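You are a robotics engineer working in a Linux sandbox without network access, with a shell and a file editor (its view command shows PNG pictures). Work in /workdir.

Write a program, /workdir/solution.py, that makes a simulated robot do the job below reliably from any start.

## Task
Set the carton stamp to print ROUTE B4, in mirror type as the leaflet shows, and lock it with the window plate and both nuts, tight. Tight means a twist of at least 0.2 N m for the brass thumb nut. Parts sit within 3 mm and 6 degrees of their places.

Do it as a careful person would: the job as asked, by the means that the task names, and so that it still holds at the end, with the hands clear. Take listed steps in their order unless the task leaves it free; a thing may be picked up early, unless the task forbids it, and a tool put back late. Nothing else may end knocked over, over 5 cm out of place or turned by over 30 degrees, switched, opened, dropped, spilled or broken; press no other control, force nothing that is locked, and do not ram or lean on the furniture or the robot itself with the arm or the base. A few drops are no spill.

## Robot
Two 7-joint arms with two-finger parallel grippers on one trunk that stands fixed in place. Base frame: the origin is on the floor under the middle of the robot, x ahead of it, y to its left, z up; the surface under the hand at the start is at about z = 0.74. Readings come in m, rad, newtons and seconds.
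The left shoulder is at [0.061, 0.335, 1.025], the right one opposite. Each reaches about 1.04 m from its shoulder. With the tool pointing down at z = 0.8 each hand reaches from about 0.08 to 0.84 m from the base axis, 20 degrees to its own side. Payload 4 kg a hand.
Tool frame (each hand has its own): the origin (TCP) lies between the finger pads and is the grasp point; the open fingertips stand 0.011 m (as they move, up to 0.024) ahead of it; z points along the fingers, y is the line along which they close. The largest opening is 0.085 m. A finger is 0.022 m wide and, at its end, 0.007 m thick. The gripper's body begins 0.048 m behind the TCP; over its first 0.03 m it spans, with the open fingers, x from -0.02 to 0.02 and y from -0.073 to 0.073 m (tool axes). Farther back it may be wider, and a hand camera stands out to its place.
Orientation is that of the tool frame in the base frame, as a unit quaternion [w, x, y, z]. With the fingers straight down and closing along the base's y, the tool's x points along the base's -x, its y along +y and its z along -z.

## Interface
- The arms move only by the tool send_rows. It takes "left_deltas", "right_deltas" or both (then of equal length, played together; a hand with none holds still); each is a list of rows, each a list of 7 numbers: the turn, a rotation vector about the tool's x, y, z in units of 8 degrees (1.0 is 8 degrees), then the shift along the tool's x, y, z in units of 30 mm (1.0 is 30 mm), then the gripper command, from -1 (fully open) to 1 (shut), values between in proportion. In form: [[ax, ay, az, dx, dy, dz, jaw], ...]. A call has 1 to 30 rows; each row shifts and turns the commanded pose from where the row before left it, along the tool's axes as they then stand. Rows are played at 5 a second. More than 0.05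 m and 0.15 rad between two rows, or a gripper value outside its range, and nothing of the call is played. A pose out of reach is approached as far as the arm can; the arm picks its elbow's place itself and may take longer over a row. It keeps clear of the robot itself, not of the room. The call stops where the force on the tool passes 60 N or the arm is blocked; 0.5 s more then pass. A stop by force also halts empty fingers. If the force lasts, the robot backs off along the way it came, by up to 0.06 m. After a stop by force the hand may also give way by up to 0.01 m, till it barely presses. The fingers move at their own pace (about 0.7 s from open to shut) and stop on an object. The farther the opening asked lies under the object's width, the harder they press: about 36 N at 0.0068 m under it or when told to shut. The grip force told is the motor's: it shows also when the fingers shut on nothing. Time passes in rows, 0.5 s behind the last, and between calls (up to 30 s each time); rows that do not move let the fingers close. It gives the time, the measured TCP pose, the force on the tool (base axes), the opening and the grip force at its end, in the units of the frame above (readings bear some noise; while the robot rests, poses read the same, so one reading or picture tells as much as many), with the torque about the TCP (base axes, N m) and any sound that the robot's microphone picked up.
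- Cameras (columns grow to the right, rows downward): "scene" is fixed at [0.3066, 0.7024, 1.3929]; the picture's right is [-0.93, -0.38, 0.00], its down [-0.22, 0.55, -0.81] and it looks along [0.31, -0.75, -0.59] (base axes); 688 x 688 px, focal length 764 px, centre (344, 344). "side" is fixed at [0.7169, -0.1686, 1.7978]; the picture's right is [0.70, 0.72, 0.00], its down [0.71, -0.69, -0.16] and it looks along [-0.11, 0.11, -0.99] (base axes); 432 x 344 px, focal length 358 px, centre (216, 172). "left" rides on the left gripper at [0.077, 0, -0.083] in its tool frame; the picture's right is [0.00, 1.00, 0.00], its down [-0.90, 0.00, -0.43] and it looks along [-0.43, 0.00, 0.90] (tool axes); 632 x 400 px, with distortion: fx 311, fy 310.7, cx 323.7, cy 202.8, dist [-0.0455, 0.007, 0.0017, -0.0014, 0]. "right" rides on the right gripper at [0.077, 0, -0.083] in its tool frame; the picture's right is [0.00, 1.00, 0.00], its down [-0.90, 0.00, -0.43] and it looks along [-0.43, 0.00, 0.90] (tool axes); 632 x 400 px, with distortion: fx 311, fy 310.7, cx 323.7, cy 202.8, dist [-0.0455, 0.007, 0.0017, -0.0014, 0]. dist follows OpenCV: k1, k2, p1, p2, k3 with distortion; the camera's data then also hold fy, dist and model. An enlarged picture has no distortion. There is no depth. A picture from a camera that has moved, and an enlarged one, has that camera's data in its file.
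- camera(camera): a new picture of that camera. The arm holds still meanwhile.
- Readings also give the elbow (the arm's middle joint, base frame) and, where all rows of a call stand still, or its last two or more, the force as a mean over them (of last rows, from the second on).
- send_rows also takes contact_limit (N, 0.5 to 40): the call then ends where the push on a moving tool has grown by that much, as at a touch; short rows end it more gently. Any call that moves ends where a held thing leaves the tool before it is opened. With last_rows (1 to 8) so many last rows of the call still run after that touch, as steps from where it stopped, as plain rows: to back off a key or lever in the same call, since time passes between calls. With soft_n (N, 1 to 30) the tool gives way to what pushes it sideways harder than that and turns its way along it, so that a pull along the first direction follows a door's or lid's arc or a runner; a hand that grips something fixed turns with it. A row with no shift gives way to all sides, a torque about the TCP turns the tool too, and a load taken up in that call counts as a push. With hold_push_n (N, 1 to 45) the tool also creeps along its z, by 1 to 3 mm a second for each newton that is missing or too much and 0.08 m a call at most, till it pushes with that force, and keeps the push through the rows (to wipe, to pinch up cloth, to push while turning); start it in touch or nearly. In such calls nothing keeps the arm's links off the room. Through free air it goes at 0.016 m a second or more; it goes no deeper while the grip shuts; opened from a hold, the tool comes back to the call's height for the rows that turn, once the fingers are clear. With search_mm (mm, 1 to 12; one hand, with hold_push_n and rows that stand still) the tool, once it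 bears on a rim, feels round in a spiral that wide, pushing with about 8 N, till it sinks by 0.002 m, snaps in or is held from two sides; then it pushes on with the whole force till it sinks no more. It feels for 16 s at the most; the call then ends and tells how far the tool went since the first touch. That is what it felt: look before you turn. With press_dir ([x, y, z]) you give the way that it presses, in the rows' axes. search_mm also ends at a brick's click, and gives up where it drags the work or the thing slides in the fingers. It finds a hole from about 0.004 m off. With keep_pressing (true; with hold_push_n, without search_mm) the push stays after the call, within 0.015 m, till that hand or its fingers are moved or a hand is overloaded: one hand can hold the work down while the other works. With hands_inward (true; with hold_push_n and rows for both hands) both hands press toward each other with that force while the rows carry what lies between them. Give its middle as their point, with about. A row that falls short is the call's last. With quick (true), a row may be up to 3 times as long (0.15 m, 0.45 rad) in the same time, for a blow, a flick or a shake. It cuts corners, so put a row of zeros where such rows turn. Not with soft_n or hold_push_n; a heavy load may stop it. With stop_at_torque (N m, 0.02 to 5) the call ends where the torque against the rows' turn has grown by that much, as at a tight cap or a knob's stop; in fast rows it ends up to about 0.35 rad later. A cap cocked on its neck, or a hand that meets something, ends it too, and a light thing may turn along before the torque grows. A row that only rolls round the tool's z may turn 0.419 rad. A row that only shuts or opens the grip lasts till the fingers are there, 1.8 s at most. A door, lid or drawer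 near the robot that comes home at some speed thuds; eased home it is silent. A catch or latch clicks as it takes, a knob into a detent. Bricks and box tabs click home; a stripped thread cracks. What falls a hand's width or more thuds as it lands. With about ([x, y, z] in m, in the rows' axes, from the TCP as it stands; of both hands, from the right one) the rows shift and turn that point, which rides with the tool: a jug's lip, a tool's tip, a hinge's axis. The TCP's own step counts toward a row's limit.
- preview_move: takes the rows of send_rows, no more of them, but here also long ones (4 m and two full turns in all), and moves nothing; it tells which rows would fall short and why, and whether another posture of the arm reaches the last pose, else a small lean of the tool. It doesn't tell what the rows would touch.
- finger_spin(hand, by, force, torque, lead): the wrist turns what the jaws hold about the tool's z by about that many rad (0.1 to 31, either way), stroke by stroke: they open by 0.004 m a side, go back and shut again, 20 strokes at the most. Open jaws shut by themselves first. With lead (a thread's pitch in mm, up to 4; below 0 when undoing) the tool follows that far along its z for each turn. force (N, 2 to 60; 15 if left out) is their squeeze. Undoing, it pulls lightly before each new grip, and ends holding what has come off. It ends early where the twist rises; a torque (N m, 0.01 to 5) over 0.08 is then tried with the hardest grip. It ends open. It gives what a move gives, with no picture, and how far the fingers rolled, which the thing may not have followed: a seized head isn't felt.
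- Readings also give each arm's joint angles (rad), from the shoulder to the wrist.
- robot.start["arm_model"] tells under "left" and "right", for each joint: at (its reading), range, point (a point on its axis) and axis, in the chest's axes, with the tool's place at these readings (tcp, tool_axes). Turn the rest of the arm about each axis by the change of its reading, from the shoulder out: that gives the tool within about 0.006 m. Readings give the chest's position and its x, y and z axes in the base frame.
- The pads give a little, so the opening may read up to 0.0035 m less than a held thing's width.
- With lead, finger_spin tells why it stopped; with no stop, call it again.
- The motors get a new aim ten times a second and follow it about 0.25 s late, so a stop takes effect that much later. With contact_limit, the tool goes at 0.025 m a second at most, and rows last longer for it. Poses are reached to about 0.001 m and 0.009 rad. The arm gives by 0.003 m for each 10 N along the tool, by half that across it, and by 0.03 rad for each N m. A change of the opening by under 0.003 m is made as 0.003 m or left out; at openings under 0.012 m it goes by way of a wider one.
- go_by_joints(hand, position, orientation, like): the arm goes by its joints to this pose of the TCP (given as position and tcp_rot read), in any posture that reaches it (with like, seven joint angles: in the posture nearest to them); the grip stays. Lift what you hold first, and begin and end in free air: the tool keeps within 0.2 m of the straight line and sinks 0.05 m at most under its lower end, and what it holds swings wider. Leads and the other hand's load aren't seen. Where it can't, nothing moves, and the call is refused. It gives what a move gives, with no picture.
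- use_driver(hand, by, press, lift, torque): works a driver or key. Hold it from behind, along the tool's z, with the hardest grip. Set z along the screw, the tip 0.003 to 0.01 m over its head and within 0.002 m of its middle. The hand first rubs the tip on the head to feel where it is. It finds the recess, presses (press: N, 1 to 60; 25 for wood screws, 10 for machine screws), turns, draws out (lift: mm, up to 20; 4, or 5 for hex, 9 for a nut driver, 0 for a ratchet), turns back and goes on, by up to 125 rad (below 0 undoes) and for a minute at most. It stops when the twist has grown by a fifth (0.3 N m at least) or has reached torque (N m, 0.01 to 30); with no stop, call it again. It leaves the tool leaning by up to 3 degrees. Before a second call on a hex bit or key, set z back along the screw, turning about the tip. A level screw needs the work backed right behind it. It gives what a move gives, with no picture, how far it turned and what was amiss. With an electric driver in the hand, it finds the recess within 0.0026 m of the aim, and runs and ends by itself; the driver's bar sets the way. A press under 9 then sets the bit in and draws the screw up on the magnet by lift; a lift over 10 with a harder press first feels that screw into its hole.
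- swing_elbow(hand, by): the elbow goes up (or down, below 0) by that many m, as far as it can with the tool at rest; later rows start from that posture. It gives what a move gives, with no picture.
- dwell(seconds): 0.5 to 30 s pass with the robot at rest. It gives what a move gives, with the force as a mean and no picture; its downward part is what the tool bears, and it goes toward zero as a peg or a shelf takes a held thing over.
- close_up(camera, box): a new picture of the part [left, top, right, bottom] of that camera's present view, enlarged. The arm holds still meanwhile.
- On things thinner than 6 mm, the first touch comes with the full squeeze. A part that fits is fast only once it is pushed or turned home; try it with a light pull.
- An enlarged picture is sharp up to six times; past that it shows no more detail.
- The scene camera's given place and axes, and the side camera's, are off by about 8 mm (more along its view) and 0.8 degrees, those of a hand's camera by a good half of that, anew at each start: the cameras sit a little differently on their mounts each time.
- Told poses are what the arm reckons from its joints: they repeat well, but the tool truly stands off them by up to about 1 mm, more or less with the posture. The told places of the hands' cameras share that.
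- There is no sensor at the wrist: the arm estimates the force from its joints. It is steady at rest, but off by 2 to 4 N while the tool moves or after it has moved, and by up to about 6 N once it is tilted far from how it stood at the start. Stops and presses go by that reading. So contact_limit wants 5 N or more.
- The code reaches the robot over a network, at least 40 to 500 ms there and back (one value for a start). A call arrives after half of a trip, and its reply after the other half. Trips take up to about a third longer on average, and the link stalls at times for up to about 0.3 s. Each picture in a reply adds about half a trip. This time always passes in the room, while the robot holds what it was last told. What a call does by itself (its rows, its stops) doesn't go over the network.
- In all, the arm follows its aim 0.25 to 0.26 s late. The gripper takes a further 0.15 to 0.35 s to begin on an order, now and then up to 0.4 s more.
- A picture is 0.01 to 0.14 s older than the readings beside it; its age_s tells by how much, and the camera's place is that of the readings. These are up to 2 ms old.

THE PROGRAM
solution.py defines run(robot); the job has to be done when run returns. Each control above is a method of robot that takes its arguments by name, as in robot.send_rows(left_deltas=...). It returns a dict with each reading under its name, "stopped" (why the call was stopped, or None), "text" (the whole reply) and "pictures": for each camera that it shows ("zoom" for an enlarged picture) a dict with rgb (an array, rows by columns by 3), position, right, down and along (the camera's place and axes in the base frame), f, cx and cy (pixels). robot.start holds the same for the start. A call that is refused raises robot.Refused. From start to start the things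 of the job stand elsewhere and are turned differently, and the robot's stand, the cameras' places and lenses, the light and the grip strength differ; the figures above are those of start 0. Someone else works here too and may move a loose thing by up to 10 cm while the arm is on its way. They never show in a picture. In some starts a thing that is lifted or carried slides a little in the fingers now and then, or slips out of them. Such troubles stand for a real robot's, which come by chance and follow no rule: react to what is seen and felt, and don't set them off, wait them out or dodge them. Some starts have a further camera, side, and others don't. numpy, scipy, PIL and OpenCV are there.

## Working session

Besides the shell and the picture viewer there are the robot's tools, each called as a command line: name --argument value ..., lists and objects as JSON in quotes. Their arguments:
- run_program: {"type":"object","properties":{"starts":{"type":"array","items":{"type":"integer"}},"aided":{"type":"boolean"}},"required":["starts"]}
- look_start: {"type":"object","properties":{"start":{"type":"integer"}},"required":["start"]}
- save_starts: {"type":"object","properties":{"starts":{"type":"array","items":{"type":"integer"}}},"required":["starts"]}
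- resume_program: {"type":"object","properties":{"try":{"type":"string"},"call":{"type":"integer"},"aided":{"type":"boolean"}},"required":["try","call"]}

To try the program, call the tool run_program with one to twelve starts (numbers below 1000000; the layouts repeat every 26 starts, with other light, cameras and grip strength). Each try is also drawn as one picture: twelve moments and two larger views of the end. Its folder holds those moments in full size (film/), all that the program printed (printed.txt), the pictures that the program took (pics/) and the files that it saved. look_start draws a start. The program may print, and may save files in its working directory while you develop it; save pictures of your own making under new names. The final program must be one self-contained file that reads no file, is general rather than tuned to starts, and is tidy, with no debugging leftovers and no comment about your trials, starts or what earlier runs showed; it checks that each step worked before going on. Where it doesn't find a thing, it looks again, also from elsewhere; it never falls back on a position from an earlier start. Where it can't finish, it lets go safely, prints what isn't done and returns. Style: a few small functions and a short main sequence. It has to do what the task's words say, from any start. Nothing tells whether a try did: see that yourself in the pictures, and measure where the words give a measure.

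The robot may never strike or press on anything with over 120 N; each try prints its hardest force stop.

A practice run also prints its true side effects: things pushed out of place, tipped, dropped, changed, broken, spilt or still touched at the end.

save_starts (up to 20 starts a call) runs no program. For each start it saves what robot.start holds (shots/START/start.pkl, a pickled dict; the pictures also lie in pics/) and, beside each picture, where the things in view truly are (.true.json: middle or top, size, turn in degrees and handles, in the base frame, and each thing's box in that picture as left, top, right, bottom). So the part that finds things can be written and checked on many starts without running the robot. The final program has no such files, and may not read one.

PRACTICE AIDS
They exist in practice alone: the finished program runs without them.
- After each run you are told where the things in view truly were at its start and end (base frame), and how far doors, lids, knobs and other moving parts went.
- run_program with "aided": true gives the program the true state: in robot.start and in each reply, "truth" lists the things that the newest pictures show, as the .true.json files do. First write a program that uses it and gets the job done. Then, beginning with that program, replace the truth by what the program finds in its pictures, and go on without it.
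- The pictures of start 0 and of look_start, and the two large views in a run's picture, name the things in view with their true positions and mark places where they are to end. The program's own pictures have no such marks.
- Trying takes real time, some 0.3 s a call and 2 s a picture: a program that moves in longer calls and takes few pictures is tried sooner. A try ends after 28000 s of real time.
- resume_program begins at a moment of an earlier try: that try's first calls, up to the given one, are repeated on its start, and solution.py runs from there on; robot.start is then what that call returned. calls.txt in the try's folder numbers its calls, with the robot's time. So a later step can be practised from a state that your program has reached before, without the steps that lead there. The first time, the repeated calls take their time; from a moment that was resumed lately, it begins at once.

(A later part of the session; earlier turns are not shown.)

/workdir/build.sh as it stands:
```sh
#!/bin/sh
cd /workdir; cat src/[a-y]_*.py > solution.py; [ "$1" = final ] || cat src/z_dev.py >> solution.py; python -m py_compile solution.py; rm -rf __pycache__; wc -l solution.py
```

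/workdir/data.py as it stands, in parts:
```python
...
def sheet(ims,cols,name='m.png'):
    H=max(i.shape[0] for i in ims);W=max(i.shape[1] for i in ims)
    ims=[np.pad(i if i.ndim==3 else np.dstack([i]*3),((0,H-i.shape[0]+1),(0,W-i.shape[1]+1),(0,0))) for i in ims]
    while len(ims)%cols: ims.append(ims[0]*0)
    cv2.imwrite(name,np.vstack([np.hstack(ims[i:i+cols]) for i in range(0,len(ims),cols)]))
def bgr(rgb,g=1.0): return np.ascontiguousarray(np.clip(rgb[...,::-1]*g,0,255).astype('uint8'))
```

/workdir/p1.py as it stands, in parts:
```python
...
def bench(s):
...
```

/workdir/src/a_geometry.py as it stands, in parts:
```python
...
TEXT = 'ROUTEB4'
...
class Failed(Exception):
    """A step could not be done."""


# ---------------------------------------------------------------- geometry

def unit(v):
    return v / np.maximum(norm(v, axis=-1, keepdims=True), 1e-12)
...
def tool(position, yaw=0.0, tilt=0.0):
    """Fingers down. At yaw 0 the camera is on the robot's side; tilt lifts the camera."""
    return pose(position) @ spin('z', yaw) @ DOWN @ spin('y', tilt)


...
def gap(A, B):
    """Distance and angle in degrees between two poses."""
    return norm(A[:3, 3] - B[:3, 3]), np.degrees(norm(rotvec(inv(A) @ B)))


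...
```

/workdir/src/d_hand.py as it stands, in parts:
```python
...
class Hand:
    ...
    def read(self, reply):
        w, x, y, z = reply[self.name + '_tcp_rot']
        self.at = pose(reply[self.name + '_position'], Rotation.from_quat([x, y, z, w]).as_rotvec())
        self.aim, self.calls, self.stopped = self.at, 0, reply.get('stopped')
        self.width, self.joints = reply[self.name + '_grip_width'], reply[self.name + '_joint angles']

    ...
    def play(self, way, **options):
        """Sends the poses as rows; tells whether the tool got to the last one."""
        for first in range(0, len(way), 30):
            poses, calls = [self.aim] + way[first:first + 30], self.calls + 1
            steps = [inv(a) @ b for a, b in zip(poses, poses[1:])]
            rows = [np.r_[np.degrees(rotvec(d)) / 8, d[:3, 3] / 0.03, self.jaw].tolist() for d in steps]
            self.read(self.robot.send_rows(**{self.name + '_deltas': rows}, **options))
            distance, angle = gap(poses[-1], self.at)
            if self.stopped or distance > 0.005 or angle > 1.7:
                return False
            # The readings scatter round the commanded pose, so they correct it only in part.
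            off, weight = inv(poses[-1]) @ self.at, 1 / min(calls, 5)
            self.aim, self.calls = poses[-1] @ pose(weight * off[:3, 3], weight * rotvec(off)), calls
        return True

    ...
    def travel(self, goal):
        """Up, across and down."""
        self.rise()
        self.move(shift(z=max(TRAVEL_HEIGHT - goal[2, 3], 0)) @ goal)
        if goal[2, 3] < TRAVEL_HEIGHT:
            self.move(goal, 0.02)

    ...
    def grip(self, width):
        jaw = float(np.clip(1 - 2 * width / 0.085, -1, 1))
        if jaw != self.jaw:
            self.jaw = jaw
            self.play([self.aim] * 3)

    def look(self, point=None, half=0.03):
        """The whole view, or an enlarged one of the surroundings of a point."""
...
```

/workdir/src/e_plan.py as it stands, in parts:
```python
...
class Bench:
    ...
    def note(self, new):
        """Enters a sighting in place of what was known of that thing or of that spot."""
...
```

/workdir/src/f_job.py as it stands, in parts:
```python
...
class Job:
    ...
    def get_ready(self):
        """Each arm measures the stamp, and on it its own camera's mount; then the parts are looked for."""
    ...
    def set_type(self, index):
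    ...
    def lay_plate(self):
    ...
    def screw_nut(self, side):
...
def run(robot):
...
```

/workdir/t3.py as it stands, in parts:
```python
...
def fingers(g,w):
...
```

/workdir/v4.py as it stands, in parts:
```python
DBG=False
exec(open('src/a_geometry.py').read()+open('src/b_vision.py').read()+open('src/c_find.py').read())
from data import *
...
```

```bash
cd /workdir && cat src/e_plan.py src/f_job.py src/z_dev.py
```

```text
# ---------------------------------------------------------------- room and grasps

def solid(T, half_x, half_y, top):
    """An obstacle: a box in the frame T that is open downward."""
    return inv(T), np.array([half_x, half_y, top])


def solids_of(thing):
    if thing.name == 'plate':
        return [solid(thing.pose, 0.128, 0.023, 0.006), solid(thing.pose, 0.093, 0.032, 0)]
    if thing.name == 'nut':
        return [solid(thing.pose, 0.013, 0.013, 0.013)]
    return [solid(thing.pose, 0.009, 0.015, 0.012), solid(thing.pose, 0.009, 0.010, 0.036)]


def solids_of_stamp(stamp):
    solids = [solid(stamp, 0.158, 0.045, -0.076), solid(stamp, 0.130, 0.026, 0)]
    for side in (1, -1):
        solids += [solid(stamp @ shift(0.1155 * side), 0.026, 0.037, -0.018),
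                   solid(stamp @ shift(STUD_X * side), 0.005, 0.005, STUD_TOP)]
    return solids


def clearance(points, solids):
    least = np.inf
    for into, size in solids:
        p = apply(into, points)
        p[:, :2] = abs(p[:, :2])
        least = min(least, (p - size).max(1).min())
    return least


@functools.cache
def gripper_points(width):
    """Points on the fingers, their links, the body, the cameras and the wrist, in the tool frame."""
    h, t = width * 500, fingertip(width) * 1000
    profile = np.array([(20, 0, -48), (17, h - 1, t - 40), (11, h, t - 38), (11, h, t), (11, h + 7.5, t),
                        (11, h + 7.5, t - 6), (9, h + 14, t - 6.5), (14, h + 14, t - 39), (14, h + 32, t - 48),
                        (14, 68, -72), (20, 68, -95)])
    line = np.linspace(profile[:-1], profile[1:], 6).reshape(-1, 3)
    points = [line * (across, side, 1) for across in (-1, 0, 1) for side in (-1, 1)]
    for x0, x1, y, z0, z1 in [(-54, -30, 15, -122, -84), (65, 98, 22, -115, -83), (-38, 38, 38, -200, -102),
                              (38, 78, 46, -165, -139), (-46, 46, 46, -310, -200)]:
        points.append(grid(np.linspace(x0, x1, 4), np.linspace(-y, y, 4), np.linspace(z0, z1, 4)).reshape(-1, 3))
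    return np.vstack(points) / 1000


@dataclass
class Grasp:
    """The tool's pose in a thing's frame as it closes, and once the pads have squared the thing."""
    closing: np.ndarray
    holding: np.ndarray
    width: float
    opening: float
    cost: float
    fits_place: bool = True


def grasp(width, spare, tip, yaw, tilt, cost, skew=0, roll=0, fits_place=True):
    """The fingertips' middle comes to tip, given along the tool's yaw."""
    turned = spin('z', yaw)
    tilted = shift(*tip) @ spin('x', roll) @ tool((0, 0, 0), 0, tilt) @ shift(z=-fingertip(width))
    return Grasp(spin('z', skew) @ turned @ tilted, turned @ tilted, width, width + spare, cost, fits_place)


def block_grasps():
    for yaw, tilt, aside, (height, spare), skew in itertools.product(
            (0, 90, 180, 270), range(-48, 49, 6), (0, -3, 3, -6, 6), ((0.017, 0.013), (0.021, 0.008)), (0, 15, -15)):
        fits = yaw % 180 == 0 and abs(tilt) <= 30
        if skew and (fits or aside) or abs(aside) > 3 and aside * tilt < 0:
            continue
        cost = (tilt / 20) ** 2 + (aside / 5) ** 2 + (height > 0.02) * 2 + abs(skew) / 10
        tip = (aside / 1000, 0, height + 0.011 * abs(np.sin(np.radians(tilt))))
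        yield grasp(0.018 if yaw % 180 else 0.02, spare + (0.004 if skew else 0), tip, yaw, tilt, cost, skew,
                    fits_place=fits)


def nut_grasps():
    for yaw, tilt, spare in itertools.product(range(0, 360, 15), range(-40, 41, 8), (0.013, 0.008)):
        tip = (0, 0, 0.003 + 0.011 * abs(np.sin(np.radians(tilt))))
        yield grasp(0.0255, spare, tip, yaw, tilt, (tilt / 20) ** 2 + (spare < 0.01) * 2, fits_place=tilt == 0)


def plate_grasps():
    """A far plate is reached by rolling the tool; the higher finger still has to cover its edge."""
    for yaw, tilt, roll, aside in itertools.product((0, 180), range(0, 26, 5), range(-18, 19), (0, -15, -30)):
        tip = (aside / 1000, 0, 0.0025 + 0.006 * np.sin(np.radians(tilt)) - 0.023 * abs(np.tan(np.radians(roll))))
        yield grasp(0.046, 0.011, tip, yaw, tilt, abs(roll) / 2 + tilt / 20 + (aside / 15) ** 2, roll=roll)


GRASPS = {'block': list(block_grasps()), 'nut': list(nut_grasps()), 'plate': list(plate_grasps())}


class Bench:
    """What is known of the things on the table."""

    def __init__(self):
        self.things, self.stamp, self.leaflet, self.leaflet_score = [], None, None, 0.6

    def named(self, name):
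        return [thing for thing in self.things if thing.name == name and not thing.placed]

    def note(self, new):
        """Enters a sighting in place of what was known of that thing or of that spot."""
        for old in [old for old in self.things if not old.placed]:
            distance, angle = gap(old.pose, new.pose)
            same = old.name == new.name
            if same and old.front_known and distance < 0.006 and abs(angle - 90) > 70:
                new.pose, new.front_known = new.pose @ spin('z', 180 * (angle > 90)), True
            if distance < 0.015 or same and new.name != 'nut':
                self.things.remove(old)
        self.things.append(new)

    def solids(self, stamp, but=None):
        solids = solids_of_stamp(stamp)
        if self.leaflet is not None:
            solids.append(solid(self.leaflet @ spin('x', -28) @ shift(y=0.1), 0.215, 0.1, 0.33))
        return solids + [part for thing in self.things if thing is not but for part in solids_of(thing)]

    def in_sight(self, point, camera):
        solids = self.solids(self.stamp)
        return clearance(np.linspace(point, camera, 80)[3:], solids) > 0

    def grasp_cost(self, hand, T, opening, but):
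        """Infinite where the hand would not reach or not fit; else higher the tighter it is."""
        if not hand.reaches(T, 0.008):
            return np.inf
        points = apply(hand.lean(T), gripper_points(opening))
        room = clearance(points, self.solids(hand.stamp, but))
        if room < 0.0015 or points[:, 2].min() < TABLE + 0.0005:
            return np.inf
        # Beyond the ground that the job's things stand on, the room is not known.
        hull = ConvexHull([thing.pose[:2, 3] for thing in self.things] + [T[:2, 3], (0.3, 0.4), (0.3, -0.4)])
        astray = (points[points[:, 2] < 0.91, :2] @ hull.equations[:, :2].T + hull.equations[:, 2]).max()
        strain = max(norm(hand.wrist(T)) - REACH + 0.005, 0) / 0.005 + (hand.wrist_angles(T)[1] / 2.2) ** 4
        return max(0.007 - room, 0) / 0.001 + max(astray - 0.055, 0) / 0.01 + strain

    def free_spots(self, thing):
        """Poses on the table in front of the stamp where a thing can be set down and taken anew."""
        solids, ring = self.solids(self.stamp, thing), circle(0.01, 0)[:, [0, 1, 4]]
        if thing.name == 'plate':
            ring = apply(self.stamp, PLATE[:, [0, 1, 4]]) - self.stamp[:3, 3]
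        places = grid(np.arange(0.44, 0.6, 0.02), ruler(0.14, 0.02), [TABLE]).reshape(-1, 3)
        best = max(places, key=lambda p: min(clearance(p + ring, solids), 0.06) - 0.05 * norm(p[:2] - (0.52, 0)))
        yaws = [0] if thing.name == 'plate' else range(0, 360, 30)
        return [pose(best, rotvec(self.stamp)) @ spin('z', yaw) for yaw in yaws]

    def plan(self, hands, thing, places):
        """Hand, grasp and goal: one of places(hand) if a grasp suits both ends, else a free spot."""
        grasps = sorted(GRASPS.get(thing.name, GRASPS['block']), key=lambda option: option.cost)
        raised = shift(z=0.018 if thing.name == 'plate' else 0)
        best = np.inf, None
        for final, hand in itertools.product((True, False), hands):
            goals = places(hand) if final else self.free_spots(thing)
            for option in grasps:
                cost = option.cost + (0 if final else 5)
                if cost > best[0] or final and not option.fits_place:
                    continue
                cost += self.grasp_cost(hand, thing.pose @ option.closing, option.opening, thing)
                for goal in goals if cost < best[0] else ():
                    total = cost + self.grasp_cost(hand, raised @ goal @ option.holding, option.opening, thing)
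                    total += 0 if final else gap(goal, places(hand)[0])[1] / 180
                    if total < best[0]:
                        best = total, (hand, option, goal, final)
        if best[1] is None:
            raise Failed(f'no hand can get at {thing.name}')
        return best[1]


# ---------------------------------------------------------------- the job

SURVEY = [((0.67, 0.17, 1.06), 25), ((0.53, 0.10, 1.04), 15)]
FURTHER_SURVEY = [((0.62, 0.02, 1.04), 25), ((0.72, 0.30, 1.04), 30), ((0.50, 0.30, 1.02), 10)]
CALIBRATION = [((0, 0.03, 0.08), 270, 0), ((0, 0.07, 0.16), 180, 20), ((0, -0.05, 0.10), 180, 15),
               ((0, 0.0, 0.07), 90, 0), ((-0.01, 0.03, 0.16), 90, -10), ((-0.02, 0.04, 0.08), 30, 0)]
HOVER = shift(z=0.09)


class Job:
    def __init__(self, robot):
        self.robot, self.bench = robot, Bench()
        self.hands = [Hand(robot, 'left'), Hand(robot, 'right')]
        self.held = None

    def use(self, hand):
        """Gets the other hand out of the way."""
        self.hands[hand is self.hands[0]].park()

    def overviews(self, hand, poses):
        self.use(hand)
        for position, tilt in poses:
            hand.grip(0.085)
            hand.travel(tool(np.multiply(position, (1, hand.side, 1)), 180, tilt))
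            yield hand.look()

    def get_ready(self):
        """Each arm measures the stamp, and on it its own camera's mount; then the parts are looked for."""
        for hand in self.hands:
            for view in self.overviews(hand, SURVEY[:1] + FURTHER_SURVEY):
                score, stamp = find_stamp(view, shift(0.65, 0, STAMP_TOP) @ spin('z', -90), 0.3, range(-40, 41, 4))
                if score > 0.7:
                    break
            else:
                raise Failed('the stamp is not in sight')
            hand.white = hand.white * np.median(view.rgb.reshape(-1, 3), 0)
            views = []
            for offset, yaw, tilt in CALIBRATION:
                hand.move(tool(stamp[:3, 3] + np.multiply(offset, (1, hand.side, 1)), yaw * hand.side, tilt))
                views.append(hand.look(stamp[:3, 3], 0.11))
            hand.stamp, hand.correction = calibrate(views, stamp)
            self.bench.stamp = hand.stamp
            for view in self.overviews(hand, SURVEY):
                self.scan(hand, view)

    def scan(self, hand, view, near=None):
        """Notes the things in a view, each from an enlarged picture; gives those that were seen."""
        bench, seen = self.bench, []
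        if near is None:
            self.scan_large(hand, view)
        for kind, find in (('block', find_block), ('nut', find_nut)):
            for point in spots(view, kind):
                wanted = near is None or norm(point - near) < 0.14
                fresh = all(norm(point[:2] - thing.pose[:2, 3]) > 0.015 for thing in seen)
                if wanted and fresh and bench.in_sight(point + 0.006 * UP, view.pose[:3, 3]):
                    thing = find(hand.look(point), point)
                    if thing:
                        seen.append(thing)
                        bench.note(thing)
        return seen

    def scan_large(self, hand, view):
        bench = self.bench
        score, leaflet = find_leaflet(view, hand.stamp)
        if score > bench.leaflet_score:
            bench.leaflet_score, bench.leaflet = score, leaflet
        if not any(thing.name == 'plate' and thing.placed for thing in bench.things):
            plate = find_plate(view, hand.stamp @ shift(z=PLATE_REST - STAMP_TOP), 0.3, range(-45, 46, 3))
            if plate:
                bench.note(plate)

    def locate(self, name, goal):
        """The nearest thing of this name; where none is known, it is looked for from several places."""
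        looks = ((hand, view) for poses in (SURVEY, FURTHER_SURVEY) for hand in self.hands
                 for view in self.overviews(hand, poses))
        while not self.bench.named(name):
            look = next(looks, None)
            if look is None:
                raise Failed(f'{name} is not in sight')
            self.scan(*look)
        return min(self.bench.named(name), key=lambda thing: gap(thing.pose, goal)[0])

    def find_front(self, block):
        """An O looks the same upside down; only its front bears a label."""
        options = []
        for hand, half_turn, aside in itertools.product(self.hands, (0, 180), (0, 25, -25, 50, -50)):
            face = block.pose @ spin('z', half_turn)
            T = hand.lean(face @ spin('z', 90 + aside) @ tool((-0.04, 0, TRAVEL_HEIGHT - TABLE)))
            label, camera = apply(face, (0, -0.012, 0.018)), (T @ MOUNT)[:3, 3]
            if hand.reaches(T) and self.bench.in_sight(label, camera):
                options.append((unit(camera - label) @ -face[:3, 1] + T[2, 2] * -1, hand, T, half_turn))
        for _, hand, T, half_turn in sorted(options, key=lambda option: -option[0])[:4]:
            self.use(hand)
            hand.travel(T)
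            view = hand.look(apply(block.pose, (0, 0, 0.025)))
            seen = find_block(view, block.pose[:3, 3])
            if not seen or seen.name != 'O':
                self.bench.things.remove(block)
                return
            face = seen.pose @ spin('z', 180 * (gap(seen.pose, block.pose @ spin('z', half_turn))[1] > 90))
            contrast = label_contrast(view, face)
            note('label', half_turn, contrast)
            if not 0.2 < contrast < 0.35:
                block.pose, block.front_known = face @ spin('z', 180 * (contrast < 0.3)), True
                return
        raise Failed('the label of the O cannot be made out')

    def look_again(self, hand, thing):
        """Looks from above the thing; gives it as now seen, or None if it has gone from there."""
        view = hand.look()
        if thing.name == 'plate':
            seen = [plate for plate in [find_plate(view, thing.pose, 0.03, range(-10, 11, 2))] if plate]
            for plate in seen:
                self.bench.note(plate)
        else:
            seen = self.scan(hand, view, thing.pose[:3, 3])
        if thing in self.bench.things:
            self.bench.things.remove(thing)
        for now in seen:
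            if now.name == thing.name and gap(now.pose, thing.pose)[0] < 0.008:
                if now.name == 'nut':
                    now.pose[:3, :3] = thing.pose[:3, :3]
                if gap(now.pose, thing.pose)[1] < 6:
                    return now
        return None

    def pick(self, name, places):
        """One try at taking a thing; gives hand, grasp, goal and whether the goal is final."""
        thing = self.locate(name, places(self.hands[0])[0])
        if name == 'O' and not thing.front_known:
            return self.find_front(thing)
        hand, grasp, goal, final = self.bench.plan(self.hands, thing, places)
        note('plan', name, hand.name, final, grasp.cost, thing.pose[:3, 3])
        self.use(hand)
        hand.grip(grasp.opening)
        hand.travel(HOVER @ thing.pose @ grasp.closing)
        thing = self.look_again(hand, thing)
        if thing is None:
            note('gone', name)
            return None
        target = thing.pose @ grasp.closing
        hand.move(shift(z=0.04) @ target, 0.02)
        hand.feel_to(target, 10)
        if hand.at[2, 3] < target[2, 3] + 0.003:
            hand.grip(0)
        note('gripped', name, hand.width, (hand.at - target)[:3, 3] * 1000, hand.stopped)
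        if abs(hand.width - grasp.width + 0.0005) > 0.002:
            hand.grip(grasp.opening)
            hand.rise()
            self.bench.things.remove(thing)
            return None
        self.held = hand, thing, grasp
        squared = thing.pose @ grasp.closing @ inv(grasp.holding)
        self.in_hand = inv(hand.at) @ squared
        self.check_hold('grip')
        hand.rise()
        self.check_hold('lift')
        return hand, grasp, goal, final

    def check_hold(self, tag):
        hand, thing, grasp = self.held
        T = hand.at @ self.in_hand
        if thing.name == 'plate':
            share, now = fit(hand.look(), T, PLATE, blue, (0.003, 0.001, 0.001, 0.02, 0.02, 0.01))
        elif thing.name == 'nut':
            share, now = fit(hand.look(T[:3, 3] + 0.01 * UP), T, NUT, yellow, (0.003, 0.003, 0, 0, 0, 0))
        else:
            share, now = fit(hand.look(T[:3, 3] + 0.02 * UP), T, PAD, orange, (0.003, 0.003, 0, 0, 0, 0.02))
        d = inv(T) @ now
        note('hold', tag, thing.name, hand.width, share, d[:3, 3] * 1000, np.degrees(rotvec(d)))
        self.in_hand = inv(hand.at) @ now

    def seat(self, hand, goal, free):
        """Lowers the held thing from free above the goal; feels for the way in where it meets a rim."""
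        target = goal @ inv(self.in_hand)
        hand.move(shift(z=free + 0.004) @ target, 0.01)
        hand.feel_to(shift(z=-0.003) @ target)
        note('touch', (hand.at - target)[:3, 3] * 1000)
        return target

    def search(self, hand):
        hand.play([hand.aim] * 2, hold_push_n=7, search_mm=3, press_dir=(-hand.aim[2, :3]).tolist())
        hand.aim = hand.at

    def release(self):
        hand, thing, grasp = self.held
        thing.pose = hand.at @ self.in_hand
        hand.grip(grasp.width + 0.01)
        self.held = None
        hand.rise()
        return thing

    def fetch(self, name, places):
        """Brings a thing over one of its places, by way of a free spot if no grasp suits both ends."""
        for _ in range(10):
            picked = self.pick(name, places)
            if picked:
                hand, grasp, goal, final = picked
                hand.travel(shift(z=0.04) @ goal @ grasp.holding)
                self.check_hold('over')
                if hand.width < grasp.width - 0.004:
                    raise Failed('lost')
                if final:
                    return hand, goal
                self.seat(hand, goal, 0.005)
                self.release().pose = goal
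        raise Failed(f'{name} could not be picked up')

    def set_type(self, index):
        def pocket(hand):
            return [hand.stamp @ shift((3 - index) * POCKET_PITCH, 0, -POCKET_DEPTH)]

        hand, goal = self.fetch(TEXT[index], pocket)
        target = self.seat(hand, goal, POCKET_DEPTH)
        if hand.at[2, 3] > target[2, 3] + 0.004:
            self.search(hand)
            note('searched', (hand.at - target)[:3, 3] * 1000, hand.stopped)
        thing = self.release()
        seen = find_block(hand.look(apply(goal, (0, 0, 0.03))), goal[:3, 3], goal[2, 3])
        note('set', seen and (seen.name, gap(seen.pose, goal)))
        thing.pose, thing.placed = goal, True

    def lay_plate(self):
        hand, goal = self.fetch('plate', lambda hand: [hand.stamp @ shift(z=0.002)])
        target = self.seat(hand, goal, 0.024)
        if hand.at[2, 3] > target[2, 3] + 0.016:
            self.search(hand)
            note('searched', (hand.at - target)[:3, 3] * 1000, hand.stopped)
        thing = self.release()
        thing.pose, thing.placed = goal, True
        share, now = fit(hand.look(), goal, PLATE, blue, (0.003, 0.003, 0.005, 0.05, 0.05, 0.02))
        note('plate', share, (inv(goal) @ now)[:3, 3] * 1000, np.degrees(rotvec(inv(goal) @ now)))

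    def screw_nut(self, side):
        def stud(hand):
            return [hand.stamp @ shift(STUD_X * side, 0, STUD_TOP) @ spin('z', yaw) for yaw in range(0, 360, 30)]

        hand, goal = self.fetch('nut', stud)
        target = self.seat(hand, goal, 0.002)
        self.search(hand)
        note('searched', (hand.at - target)[:3, 3] * 1000, hand.stopped)
        for _ in range(6):
            reply = self.robot.finger_spin(hand=hand.name, by=25, lead=1.25, torque=0.45)
            hand.read(reply)
            note('spin', (hand.at - target)[:3, 3] * 1000, hand.stopped, reply.get('fingers rolled'))
            if hand.stopped:
                break
        hand.jaw = 0.1
        thing = self.release()
        thing.pose, thing.placed = shift(z=-0.008) @ goal, True
        seen = find_nut(hand.look(apply(goal, (0, 0, 0.005))), goal[:3, 3], goal[2, 3] - 0.008)
        note('nut', seen and gap(seen.pose, thing.pose)[0])


def run(robot):
    job = Job(robot)
    job.get_ready()
    for index in range(len(TEXT)):
        job.set_type(index)
    job.lay_plate()
    for side in (1, -1):
        job.screw_nut(side)
    for hand in job.hands:
        hand.park()


import pickle, traceback, time as _time
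_LOG = []
_F = open('dev.txt', 'w')
_R = {'t': 0, 'n': 0, 'truth': None}
def _fmt(x):
    if isinstance(x, (float, np.floating)): return '%.4g' % x
    if isinstance(x, np.ndarray): return np.array2string(x, precision=3 if abs(x).max() < 1 and len(x) == 3 and x[2] > 0.7 else 1, suppress_small=True)
    if isinstance(x, (tuple, list)): return '(' + ' '.join(map(_fmt, x)) + ')'
    return str(x).replace('stopped in ', '')[:90]
def note(*a):
    _F.write('#%d t%.0f ' % (_R['n'], _R['t']) + ' '.join(map(_fmt, a)) + '\n'); _F.flush()
    _LOG.append(('note', _R['n'], a))
class _Spy:
    def __init__(self, robot): self._r = robot; self.start = robot.start
    def __getattr__(self, name):
        f = getattr(self._r, name)
        def g(**k):
            r = f(**k); _R['n'] += 1; _R['t'] = r.get('t', _R['t'])
            _LOG.append((name, _R['n'], {a: b for a, b in k.items()}, {a: b for a, b in r.items() if a != 'pictures'}, {c: {a: b for a, b in p.items() if a != 'rgb'} for c, p in r.get('pictures', {}).items()}))
            if 'pictures' in r and 'zoom' in r['pictures']: _PICS[_R['n']] = cv2.imencode('.png', r['pictures']['zoom']['rgb'])[1]
            s = r.get('stopped')
            if s and 'changed by as much' not in s and 'sank' not in s and 'twist' not in s: note('STOP', name, s)
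            return r
        return g
_PICS = {}
_run = run
_Job = Job
class Job(_Job):
    def __init__(self, robot):
        _Job.__init__(self, robot); _R['job'] = self
def run(robot):
    try:
        _run(_Spy(robot))
    except Exception:
        note('CRASH'); _F.write(traceback.format_exc()); _F.flush(); print(traceback.format_exc()[-300:])
    finally:
        j = _R['job']
        pickle.dump(dict(log=_LOG, pics=_PICS, cal={h.name: (h.white, h.correction, h.stamp) for h in j.hands}), open('log.pkl', 'wb'))
```

```bash
cd /workdir && ls runs && ls runs/013_start0 runs/013_start0/film && cat runs/013_start0/dev.txt && tail -20 runs/013_start0/calls.txt && cat data.py mont.py lay.py
```

```text
003_start0
004_start0
006_start0
007_start0
008_start0
008_start12
008_start13
008_start5
009_start0
010_start1
011_start0
012_start11
012_start12
012_start16
012_start24
012_start3
012_start7
013_start0
runs/013_start0:
calls.txt
dev.txt
film
film.png
log.pkl
pics
printed.txt
solution.py

runs/013_start0/film:
00_0s.png
01_16s.png
02_29s.png
03_41s.png
04_51s.png
05_68s.png
06_75s.png
07_87s.png
08_98s.png
09_113s.png
10_126s.png
11_143s.png
#82 t102 plan R left True 0.36 [0.759 0.255 0.74 ]
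#92 t128 gripped R 0.02 [-0.   0.   0.4] None
#93 t128 hold grip R 0.02 0.625 [-0.1 -0.4  0. ] [ 0.  0. -1.]
#95 t131 hold lift R 0.02 0.7188 [ 0.5 -0.3  0. ] [ 0.  -0.   0.2]
#96 t133 STOP send_rows row 4 (left hand): the held thing left the tool; the commanded pose is now the measured on
#100 t142 hold over R 0 0 [ 0.  -3.6  0. ] [-0.   0.   0.3]
#100 t142 CRASH
Traceback (most recent call last):
  File "solution.py", line 945, in run
    _run(_Spy(robot))
    ~~~~^^^^^^^^^^^^^
  File "solution.py", line 905, in run
    job.set_type(index)
    ~~~~~~~~~~~~^^^^^^^
  File "solution.py", line 859, in set_type
    hand, goal = self.fetch(TEXT[index], pocket)
                 ~~~~~~~~~~^^^^^^^^^^^^^^^^^^^^^
  File "solution.py", line 848, in fetch
    raise Failed('lost')
<run_path>.Failed: lost
81 108.3 s close_up
82 108.6 s close_up
83 113.0 s send_rows
84 115.1 s send_rows
85 118.3 s send_rows
86 119.9 s send_rows
87 120.1 s close_up
88 120.5 s close_up
89 121.0 s close_up
90 122.9 s send_rows
91 126.4 s send_rows
92 128.2 s send_rows
93 128.4 s close_up
94 131.1 s send_rows
95 131.2 s close_up
96 132.8 s send_rows
97 139.8 s send_rows
98 140.7 s send_rows
99 142.1 s send_rows
100 142.3 s close_up
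import pickle,glob,numpy as np,cv2
def load(s,run='012'): return pickle.load(open(f'/workdir/runs/{run}_start{s}/log.pkl','rb'))
def sheet(ims,cols,name='m.png'):
    H=max(i.shape[0] for i in ims);W=max(i.shape[1] for i in ims)
    ims=[np.pad(i if i.ndim==3 else np.dstack([i]*3),((0,H-i.shape[0]+1),(0,W-i.shape[1]+1),(0,0))) for i in ims]
    while len(ims)%cols: ims.append(ims[0]*0)
    cv2.imwrite(name,np.vstack([np.hstack(ims[i:i+cols]) for i in range(0,len(ims),cols)]))
def bgr(rgb,g=1.0): return np.ascontiguousarray(np.clip(rgb[...,::-1]*g,0,255).astype('uint8'))
import cv2,numpy as np,sys,glob,os
# usage: mont.py dir cols scale names...
d=sys.argv[1];cols=int(sys.argv[2]);sc=float(sys.argv[3]);names=sys.argv[4:]
fs=[f for n in names for f in sorted(glob.glob(f'{d}/{n}*.png'))]
ims=[]
W,H=int(632*sc),int(400*sc)
for f in fs:
    x=cv2.imread(f)
    if x.shape[1]==632 and not os.environ.get('NOFLIP'): x=x[::-1,::-1]
    k=min(W/x.shape[1],H/x.shape[0]); x=cv2.resize(x,None,fx=k,fy=k,interpolation=cv2.INTER_CUBIC if k>1 else cv2.INTER_AREA)
    o=np.zeros((H,W,3),'uint8'); o[:x.shape[0],:x.shape[1]]=np.clip(x[:H,:W]*float(os.environ.get('GAIN',1.4)),0,255)
    cv2.putText(o,os.path.basename(f)[:-4],(5,18),0,0.55,(0,255,255),1); ims.append(o)
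while len(ims)%cols: ims.append(np.zeros((H,W,3),'uint8'))
cv2.imwrite('m.png',np.vstack([np.hstack(ims[i:i+cols]) for i in range(0,len(ims),cols)]))
import json,glob,numpy as np
def layout(s):
    th={}
    for f in sorted(glob.glob(f'/workdir/shots/{s}/pics/*.true.json')):
        for t in json.load(open(f))['things']: th[(t['name'],tuple(t['centre']))]=t
    return list(th.values())
if __name__=='__main__':
    import cv2
    from meas import *
    d=pickle.load(open('shots/0/start.pkl','rb'))
    im,xs,ys=top(d['pictures']['side'],0.75,0.665-0.35,0.665+0.40,-0.03-0.5,-0.03+0.7,0.001)
    im=np.ascontiguousarray(im[...,::-1])
    for s in range(26):
        L=layout(s); S=np.array([t for t in L if t['name']=='carton stamp'][0]['centre'])
        for t in L:
            if t['name'] in('carton stamp','window plate') or 'seven' in t['name'] or 'two' in t['name'] or ' a ' in t['name']: continue
            r=np.array(t['centre'])-S; c=(int((0.7-r[1])*1000),int((0.4-r[0])*1000))
            cv2.circle(im,c,3,(0,0,255) if 'nut' not in t['name'] else (0,255,255),-1)
            if r[1]>0.27 or r[0]>0.15: cv2.putText(im,str(s),c,0,0.4,(255,0,0),1)
    cv2.imwrite('m.png',im)
```

View /workdir/start0/pics/000_scene.png

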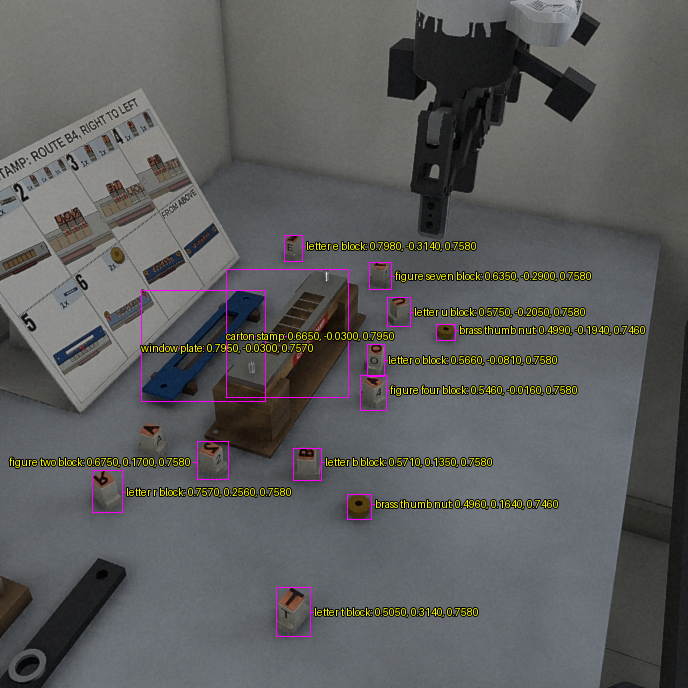

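```bash
cd /workdir && cat > show.py <<'EOF'
import pickle,sys,glob,cv2,numpy as np
from data import sheet,bgr
def rundir(x):
    g=sorted(glob.glob(f'/workdir/runs/{x}*')) if '_' in x else sorted(glob.glob(f'/workdir/runs/*_start{x}'))
    g=[a for a in g if '_' not in x or a.endswith(x)] or g
    return g[-1]
def load(x): return pickle.load(open(rundir(x)+'/log.pkl','rb'))
def pic(d,n):
    e=[e for e in d['log'] if e[0]!='note' and e[1]==n][0]
    p=dict(e[4]['zoom']); p['rgb']=cv2.imdecode(d['pics'][n],1); return e,p
if __name__=='__main__':
    d=load(sys.argv[1]); cols=int(sys.argv[2]); W=int(sys.argv[3]); ims=[]
    for n in map(int,sys.argv[4:]):
        e,p=pic(d,n); x=bgr(p['rgb'],1.4)[::-1,::-1]; k=min(W/x.shape[1],W/x.shape[0])
        x=cv2.resize(x,None,fx=k,fy=k,interpolation=cv2.INTER_AREA); cv2.putText(x,str(n),(4,16),0,0.55,(0,255,255),1); ims.append(x)
    sheet(ims,cols)
EOF
python show.py 0 3 420 87 88 89 93 95 100; python - <<'EOF'
from show import *
d=load('0')
for e in d['log']:
    if e[0]!='note' and 90<=e[1]<=97:
        print(e[1],e[0],{k:(len(v) if k.endswith('deltas') else v) for k,v in e[2].items()},e[3]['text'][:420] if e[1] in(92,94,96) else '')
        if e[1]==96: print(np.round(e[2]['left_deltas'],2)[:5])
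EOF
```

```text
90 send_rows {'left_deltas': 4} 
91 send_rows {'left_deltas': 14, 'contact_limit': 10} 
92 send_rows {'left_deltas': 3} t: 128.2
left_position: [0.7567, 0.2506, 0.7835]
left_tcp_rot: [0.087, -0.545, 0.832, 0.057]
left_ft_force: [-0.6, 0.0, 1.6]
left_mean force: [-0.67, -0.06, 1.43]
left_torque: [-0.03, -0.1, -0.11]
left_grip_width: 0.02
left_grasp_force: 35.6
left_joint angles: [0.251, 1.169, 0.162, 0.737, 0.059, 1.194, 1.77]
left_elbow: [0.437, 0.2389, 1.188]
right_position: [0.4205, -0.3898, 0.9798]
right_tcp_rot: [-0.002, 0.707, 0.
93 close_up {'camera': 'left', 'box': [206, 171, 409, 314]} 
94 send_rows {'left_deltas': 9} t: 131.1
left_position: [0.756, 0.25, 0.9307]
left_tcp_rot: [0.087, -0.545, 0.832, 0.057]
left_ft_force: [-0.9, -1.2, -1.5]
left_torque: [0.35, -0.05, -0.21]
left_grip_width: 0.02
left_grasp_force: 36.0
left_joint angles: [0.234, 1.073, 0.148, 0.469, 0.073, 1.552, 1.815]
left_elbow: [0.422, 0.25, 1.224]
right_position: [0.4204, -0.3898, 0.9799]
right_tcp_rot: [-0.002, 0.707, 0.707, -0.001]
right_ft_force: [-0.9, 0.3,
95 close_up {'camera': 'left', 'box': [205, 171, 408, 314]} 
96 send_rows {'left_deltas': 30} t: 132.8
left_position: [0.7474, 0.2154, 0.9309]
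left_tcp_rot: [0.079, -0.692, 0.717, 0.03]
left_ft_force: [-1.1, 1.2, -0.6]
left_torque: [0.08, -0.02, -0.07]
left_grip_width: 0.0
left_grasp_force: 28.5
left_joint angles: [0.272, 1.073, 0.175, 0.466, 0.01, 1.567, 1.415]
left_elbow: [0.4183, 0.2358, 1.2249]
right_position: [0.4194, -0.39, 0.98]
right_tcp_rot: [-0.002, 0.707, 0.707, -0.001]
right_ft_force: [-0.7, 0.5, 
[[ 0.01  0.09 -0.75  0.33 -0.05 -0.07  1.  ]
 [ 0.    0.09 -0.75  0.34 -0.02 -0.07  1.  ]
 [-0.    0.09 -0.75  0.34  0.02 -0.06  1.  ]
 [-0.01  0.09 -0.75  0.34  0.05 -0.06  1.  ]
 [-0.02  0.08 -0.75  0.33  0.09 -0.05  1.  ]]
97 send_rows {'left_deltas': 30} 
```

View /workdir/m.png

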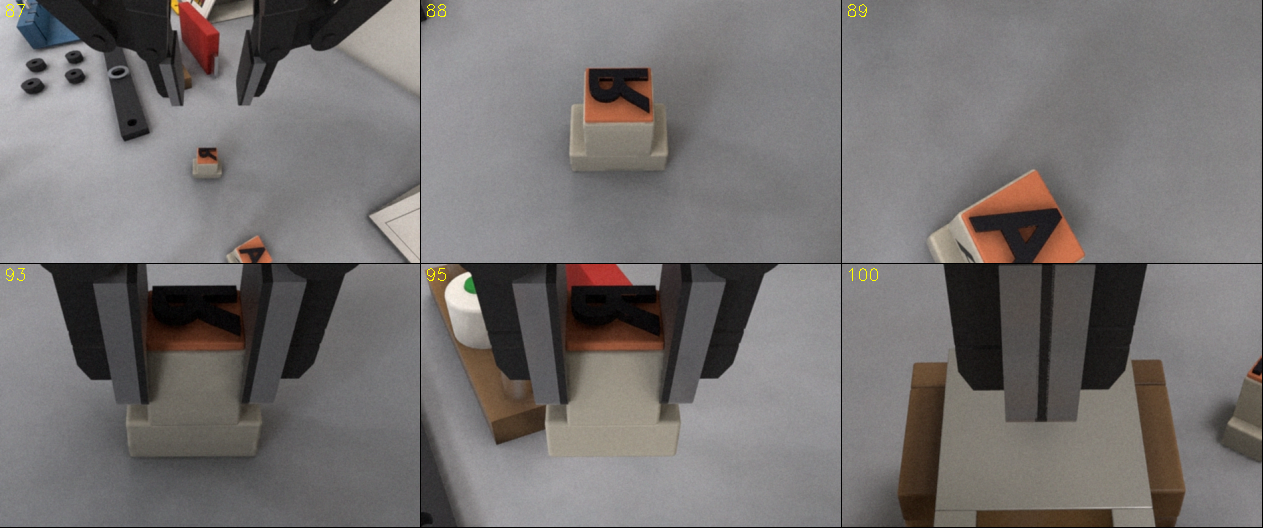

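```bash
cd /workdir && python - <<'EOF'
import re
p='src/a_geometry.py'; s=open(p).read()
s=s.replace('''    """A step could not be done."""
''','''    """A step could not be done."""


class Lost(Exception):
    """The thing has slipped out of the fingers."""
''')
open(p,'w').write(s)
p='src/d_hand.py'; s=open(p).read()
s=s.replace('''            distance, angle = gap(poses[-1], self.at)
''','''            if 'left the tool' in (self.stopped or ''):
                raise Lost
            distance, angle = gap(poses[-1], self.at)
''')
open(p,'w').write(s)
p='src/f_job.py'; s=open(p).read()
s=s.replace('''def run(robot):
    job = Job(robot)
    job.get_ready()
    for index in range(len(TEXT)):
        job.set_type(index)
    job.lay_plate()
    for side in (1, -1):
        job.screw_nut(side)
''','''def run(robot):
    job = Job(robot)
    job.get_ready()
    for step, args in [(job.set_type, (i,)) for i in range(7)] + [(job.lay_plate, ()), (job.screw_nut, (1,)), (job.screw_nut, (-1,))]:
        try:
            step(*args)
        except Lost:
            hand, thing, grasp = job.held
            job.bench.things.remove(thing)
            p = hand.at[:3, 3] * (1, 1, 0) + (0, 0, 0.75)
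            note('LOST', thing.name, hand.at[:3, 3])
            hand.grip(0.085)
            for yaw, tilt, off in ((180, 20, (-0.04, 0, 0.25)), (90 * hand.side, 0, (-0.03, 0.03 * hand.side, 0.21)), (270 * hand.side, 0, (-0.03, -0.03 * hand.side, 0.21))):
                hand.travel(tool(p + off, yaw, tilt))
                hand.look(); hand.look(p, 0.08)
            note('LOOKED')
        except Failed as e:
            note('FAILED', str(e))
            if job.held: raise
''')
open(p,'w').write(s)
EOF
./build.sh
```

```text
967 solution.py
```

run_program --starts '[0,1,2,3,4,5]' --aided true

```text
start 0: the program ran to its end; ended at 815 s after 302 calls; force stops 0; side effects: none; picture: runs/014_start0/film.png
truly, at the start (base frame, m): letter r block middle [0.757, 0.256, 0.758], turned 67.0 degrees; letter o block middle [0.566, -0.081, 0.758], turned -172.0 degrees; letter u block middle [0.575, -0.205, 0.758], turned -36.0 degrees; letter t block middle [0.505, 0.314, 0.758], turned 169.0 degrees; letter e block middle [0.798, -0.314, 0.758], turned 180.0 degrees; letter b block middle [0.571, 0.135, 0.758], turned 108.0 degrees; figure four block middle [0.546, -0.016, 0.758], turned -115.0 degrees; window plate middle [0.795, -0.03, 0.757], turned -90.0 degrees; brass thumb nut middle [0.496, 0.164, 0.746], turned -94.0 degrees; brass thumb nut middle [0.499, -0.194, 0.746], turned 141.0 degrees; figure seven block middle [0.635, -0.29, 0.758], turned -95.0 degrees; carton stamp middle [0.665, -0.03, 0.795], turned -90.0 degrees; figure two block middle [0.675, 0.17, 0.758], turned -96.0 degrees
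truly, at the end (base frame, m): letter r block middle [0.665, -0.093, 0.832], turned -90.0 degrees; letter o block middle [0.665, -0.072, 0.832], turned -90.0 degrees; letter u block middle [0.665, -0.051, 0.832], turned -90.0 degrees; letter t block middle [0.665, -0.029, 0.832], turned -90.0 degrees; letter e block middle [0.665, -0.008, 0.832], turned -90.0 degrees; letter b block middle [0.665, 0.012, 0.832], turned -90.0 degrees; figure four block middle [0.562, 0.024, 0.749], turned -106.0 degrees; window plate middle [0.666, -0.03, 0.83], turned -90.0 degrees; brass thumb nut middle [0.665, 0.082, 0.842], turned -22.0 degrees; brass thumb nut middle [0.665, -0.142, 0.837], turned -160.0 degrees; black thumb nut middle [0.575, 0.482, 0.746], turned 90.0 degrees; black thumb nut middle [0.575, 0.54, 0.746], turned 90.0 degrees; figure seven block middle [0.635, -0.29, 0.758], turned -95.0 degrees; black thumb nut middle [0.633, 0.482, 0.746], turned 90.0 degrees; black thumb nut middle [0.633, 0.54, 0.746], turned 90.0 degrees; arch beam middle [0.697, 0.453, 0.748], turned -90.0 degrees

start 1: the program ran to its end; ended at 856 s after 301 calls; force stops 0; side effects: none; picture: runs/014_start1/film.png
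truly, at the start (base frame, m): letter r block middle [0.475, 0.241, 0.758], turned -18.0 degrees; letter o block middle [0.447, -0.06, 0.758], turned 121.0 degrees; letter u block middle [0.678, -0.246, 0.758], turned -18.0 degrees; letter t block middle [0.724, 0.359, 0.758], turned -56.0 degrees; letter e block middle [0.719, -0.144, 0.758], turned -32.0 degrees; letter b block middle [0.51, 0.077, 0.758], turned -80.0 degrees; figure four block middle [0.586, -0.249, 0.758], turned 73.0 degrees; window plate middle [0.845, 0.07, 0.757], turned -90.0 degrees; brass thumb nut middle [0.574, 0.011, 0.746], turned -83.0 degrees; brass thumb nut middle [0.628, -0.102, 0.746], turned 81.0 degrees; figure seven block middle [0.685, -0.19, 0.758], turned -95.0 degrees; carton stamp middle [0.715, 0.07, 0.795], turned -90.0 degrees
truly, at the end (base frame, m): letter r block middle [0.715, 0.007, 0.832], turned -90.0 degrees; letter o block middle [0.714, 0.028, 0.832], turned -90.0 degrees; letter u block middle [0.715, 0.049, 0.832], turned -89.0 degrees; letter t block middle [0.715, 0.07, 0.832], turned -90.0 degrees; letter e block middle [0.715, 0.091, 0.832], turned -90.0 degrees; letter b block middle [0.715, 0.112, 0.832], turned -90.0 degrees; figure four block middle [0.715, 0.133, 0.832], turned -90.0 degrees; window plate middle [0.716, 0.069, 0.83], turned -90.0 degrees; brass thumb nut middle [0.715, 0.182, 0.842], turned 72.0 degrees; brass thumb nut middle [0.714, -0.042, 0.837], turned 141.0 degrees; black thumb nut middle [0.625, 0.582, 0.746], turned 90.0 degrees; figure two block middle [0.725, 0.27, 0.758], turned -96.0 degrees; black thumb nut middle [0.625, 0.64, 0.746], turned 90.0 degrees; black thumb nut middle [0.683, 0.582, 0.746], turned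 90.0 degrees; figure seven block middle [0.685, -0.19, 0.758], turned -95.0 degrees; black thumb nut middle [0.683, 0.64, 0.746], turned 90.0 degrees

start 2: the program ran to its end; ended at 979 s after 456 calls; force stops 0; side effects: none; picture: runs/014_start2/film.png
truly, at the start (base frame, m): letter r block middle [0.779, 0.323, 0.758], turned 157.0 degrees; letter o block middle [0.775, -0.179, 0.758], turned 78.0 degrees; letter u block middle [0.533, 0.05, 0.758], turned 156.0 degrees; letter t block middle [0.45, 0.063, 0.758], turned 97.0 degrees; letter e block middle [0.587, 0.074, 0.758], turned -14.0 degrees; letter b block middle [0.715, 0.339, 0.758], turned -127.0 degrees; figure four block middle [0.744, 0.106, 0.758], turned -14.0 degrees; window plate middle [0.795, 0.07, 0.757], turned -90.0 degrees; brass thumb nut middle [0.735, 0.228, 0.746], turned -80.0 degrees; brass thumb nut middle [0.72, -0.19, 0.746], turned 39.0 degrees; figure seven block middle [0.635, -0.19, 0.758], turned -95.0 degrees; carton stamp middle [0.665, 0.07, 0.795], turned -90.0 degrees
truly, at the end (base frame, m): letter r block middle [0.664, 0.007, 0.832], turned -90.0 degrees; letter o block middle [0.664, 0.027, 0.832], turned -90.0 degrees; letter u block middle [0.664, 0.048, 0.832], turned -90.0 degrees; letter t block middle [0.664, 0.069, 0.832], turned -90.0 degrees; letter e block middle [0.664, 0.09, 0.832], turned -90.0 degrees; letter b block middle [0.676, 0.113, 0.834], turned -82.0 degrees; figure four block middle [0.664, 0.132, 0.832], turned -90.0 degrees; window plate middle [0.665, 0.069, 0.842], turned -90.0 degrees; brass thumb nut middle [0.735, 0.228, 0.746], turned -80.0 degrees; brass thumb nut middle [0.665, -0.043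, 0.839], turned -43.0 degrees; black thumb nut middle [0.575, 0.582, 0.746], turned 90.0 degrees; figure two block middle [0.675, 0.27, 0.758], turned -96.0 degrees; black thumb nut middle [0.633, 0.582, 0.746], turned 90.0 degrees; figure seven block middle [0.635, -0.19, 0.758], turned -95.0 degrees; black thumb nut middle [0.575, 0.64, 0.746], turned 90.0 degrees; arch beam middle [0.697, 0.553, 0.748], turned -90.0 degrees

start 3: the program ran to its end; ended at 1048 s after 396 calls; force stops 0; side effects: none; picture: runs/014_start3/film.png
truly, at the start (base frame, m): letter r block middle [0.498, 0.229, 0.758], turned -32.0 degrees; letter o block middle [0.745, -0.269, 0.758], turned -3.0 degrees; letter u block middle [0.549, -0.273, 0.758], turned 38.0 degrees; letter t block middle [0.59, -0.059, 0.758], turned 2.0 degrees; letter e block middle [0.555, 0.052, 0.758], turned -144.0 degrees; letter b block middle [0.844, -0.064, 0.758], turned -6.0 degrees; figure four block middle [0.529, -0.045, 0.758], turned 92.0 degrees; window plate middle [0.795, -0.08, 0.757], turned -90.0 degrees; brass thumb nut middle [0.623, 0.133, 0.746], turned 64.0 degrees; brass thumb nut middle [0.426, -0.339, 0.746], turned -155.0 degrees; figure two block middle [0.675, 0.12, 0.758], turned -96.0 degrees; carton stamp middle [0.665, -0.08, 0.795], turned -90.0 degrees
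truly, at the end (base frame, m): letter r block middle [0.665, -0.142, 0.832], turned -90.0 degrees; letter o block middle [0.665, -0.122, 0.832], turned -90.0 degrees; letter u block middle [0.665, -0.101, 0.832], turned -90.0 degrees; letter t block middle [0.665, -0.08, 0.832], turned -90.0 degrees; letter e block middle [0.666, -0.059, 0.832], turned -90.0 degrees; letter b block middle [0.665, -0.038, 0.832], turned -90.0 degrees; figure four block middle [0.666, -0.017, 0.832], turned -91.0 degrees; window plate middle [0.838, -0.075, 0.752], turned -90.0 degrees; brass thumb nut middle [0.666, 0.032, 0.838], turned 97.0 degrees; brass thumb nut middle [0.665, -0.192, 0.838], turned -128.0 degrees; black thumb nut middle [0.575, 0.432, 0.746], turned 90.0 degrees; black thumb nut middle [0.575, 0.49, 0.746], turned 90.0 degrees; figure seven block middle [0.635, -0.34, 0.758], turned -95.0 degrees; black thumb nut middle [0.633, 0.432, 0.746], turned 90.0 degrees; black thumb nut middle [0.633, 0.49, 0.746], turned 90.0 degrees; arch beam middle [0.697, 0.403, 0.748], turned -90.0 degrees

start 4: the program ran to its end; ended at 776 s after 299 calls; force stops 0; side effects: none; picture: runs/014_start4/film.png
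truly, at the start (base frame, m): letter r block middle [0.525, 0.165, 0.758], turned 27.0 degrees; letter o block middle [0.643, -0.299, 0.758], turned 102.0 degrees; letter u block middle [0.511, -0.135, 0.758], turned -109.0 degrees; letter t block middle [0.737, 0.377, 0.758], turned 115.0 degrees; letter e block middle [0.466, 0.002, 0.758], turned 7.0 degrees; letter b block middle [0.616, 0.148, 0.758], turned -164.0 degrees; figure four block middle [0.693, -0.137, 0.758], turned 31.0 degrees; window plate middle [0.845, 0.07, 0.757], turned -90.0 degrees; brass thumb nut middle [0.64, 0.024, 0.746], turned 112.0 degrees; brass thumb nut middle [0.783, 0.214, 0.746], turned -52.0 degrees; figure seven block middle [0.685, -0.19, 0.758], turned -95.0 degrees; carton stamp middle [0.715, 0.07, 0.795], turned -90.0 degrees
truly, at the end (base frame, m):

start 5: the program ran to its end; ended at 799 s after 313 calls; force stops 0; side effects: none; picture: runs/014_start5/film.png
truly, at the start (base frame, m): letter r block middle [0.535, 0.132, 0.758], turned 94.0 degrees; letter o block middle [0.47, 0.052, 0.758], turned 37.0 degrees; letter u block middle [0.542, -0.005, 0.758], turned 76.0 degrees; letter t block middle [0.606, 0.259, 0.758], turned 70.0 degrees; letter e block middle [0.594, -0.074, 0.758], turned -18.0 degrees; letter b block middle [0.533, 0.042, 0.758], turned -104.0 degrees; figure four block middle [0.609, -0.187, 0.758], turned 111.0 degrees; window plate middle [0.795, 0.02, 0.757], turned -90.0 degrees; brass thumb nut middle [0.616, 0.204, 0.746], turned -136.0 degrees; brass thumb nut middle [0.522, -0.161, 0.746], turned 142.0 degrees; carton stamp middle [0.665, 0.02, 0.795], turned -90.0 degrees; figure seven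 block middle [0.635, -0.24, 0.758], turned -95.0 degrees; figure two block middle [0.675, 0.22, 0.758], turned -96.0 degrees
truly, at the end (base frame, m): letter r block middle [0.665, -0.043, 0.832], turned -90.0 degrees; letter o block middle [0.665, -0.022, 0.832], turned -90.0 degrees; letter u block middle [0.665, -0.001, 0.832], turned -89.0 degrees; letter t block middle [0.665, 0.02, 0.832], turned -90.0 degrees; letter e block middle [0.665, 0.041, 0.832], turned -91.0 degrees; letter b block middle [0.665, 0.062, 0.832], turned -90.0 degrees; figure four block middle [0.665, 0.083, 0.832], turned -90.0 degrees; window plate middle [0.666, 0.019, 0.83], turned -90.0 degrees; brass thumb nut middle [0.665, 0.132, 0.842], turned -25.0 degrees; brass thumb nut middle [0.665, -0.092, 0.837], turned -163.0 degrees; black thumb nut middle [0.575, 0.532, 0.746], turned 90.0 degrees; black thumb nut middle [0.575, 0.59, 0.746], turned 90.0 degrees; figure seven block middle [0.635, -0.24, 0.758], turned -95.0 degrees; black thumb nut middle [0.633, 0.532, 0.746], turned 90.0 degrees; black thumb nut middle [0.633, 0.59, 0.746], turned 90.0 degrees; figure two block middle [0.675, 0.22, 0.758], turned -96.0 degrees
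```

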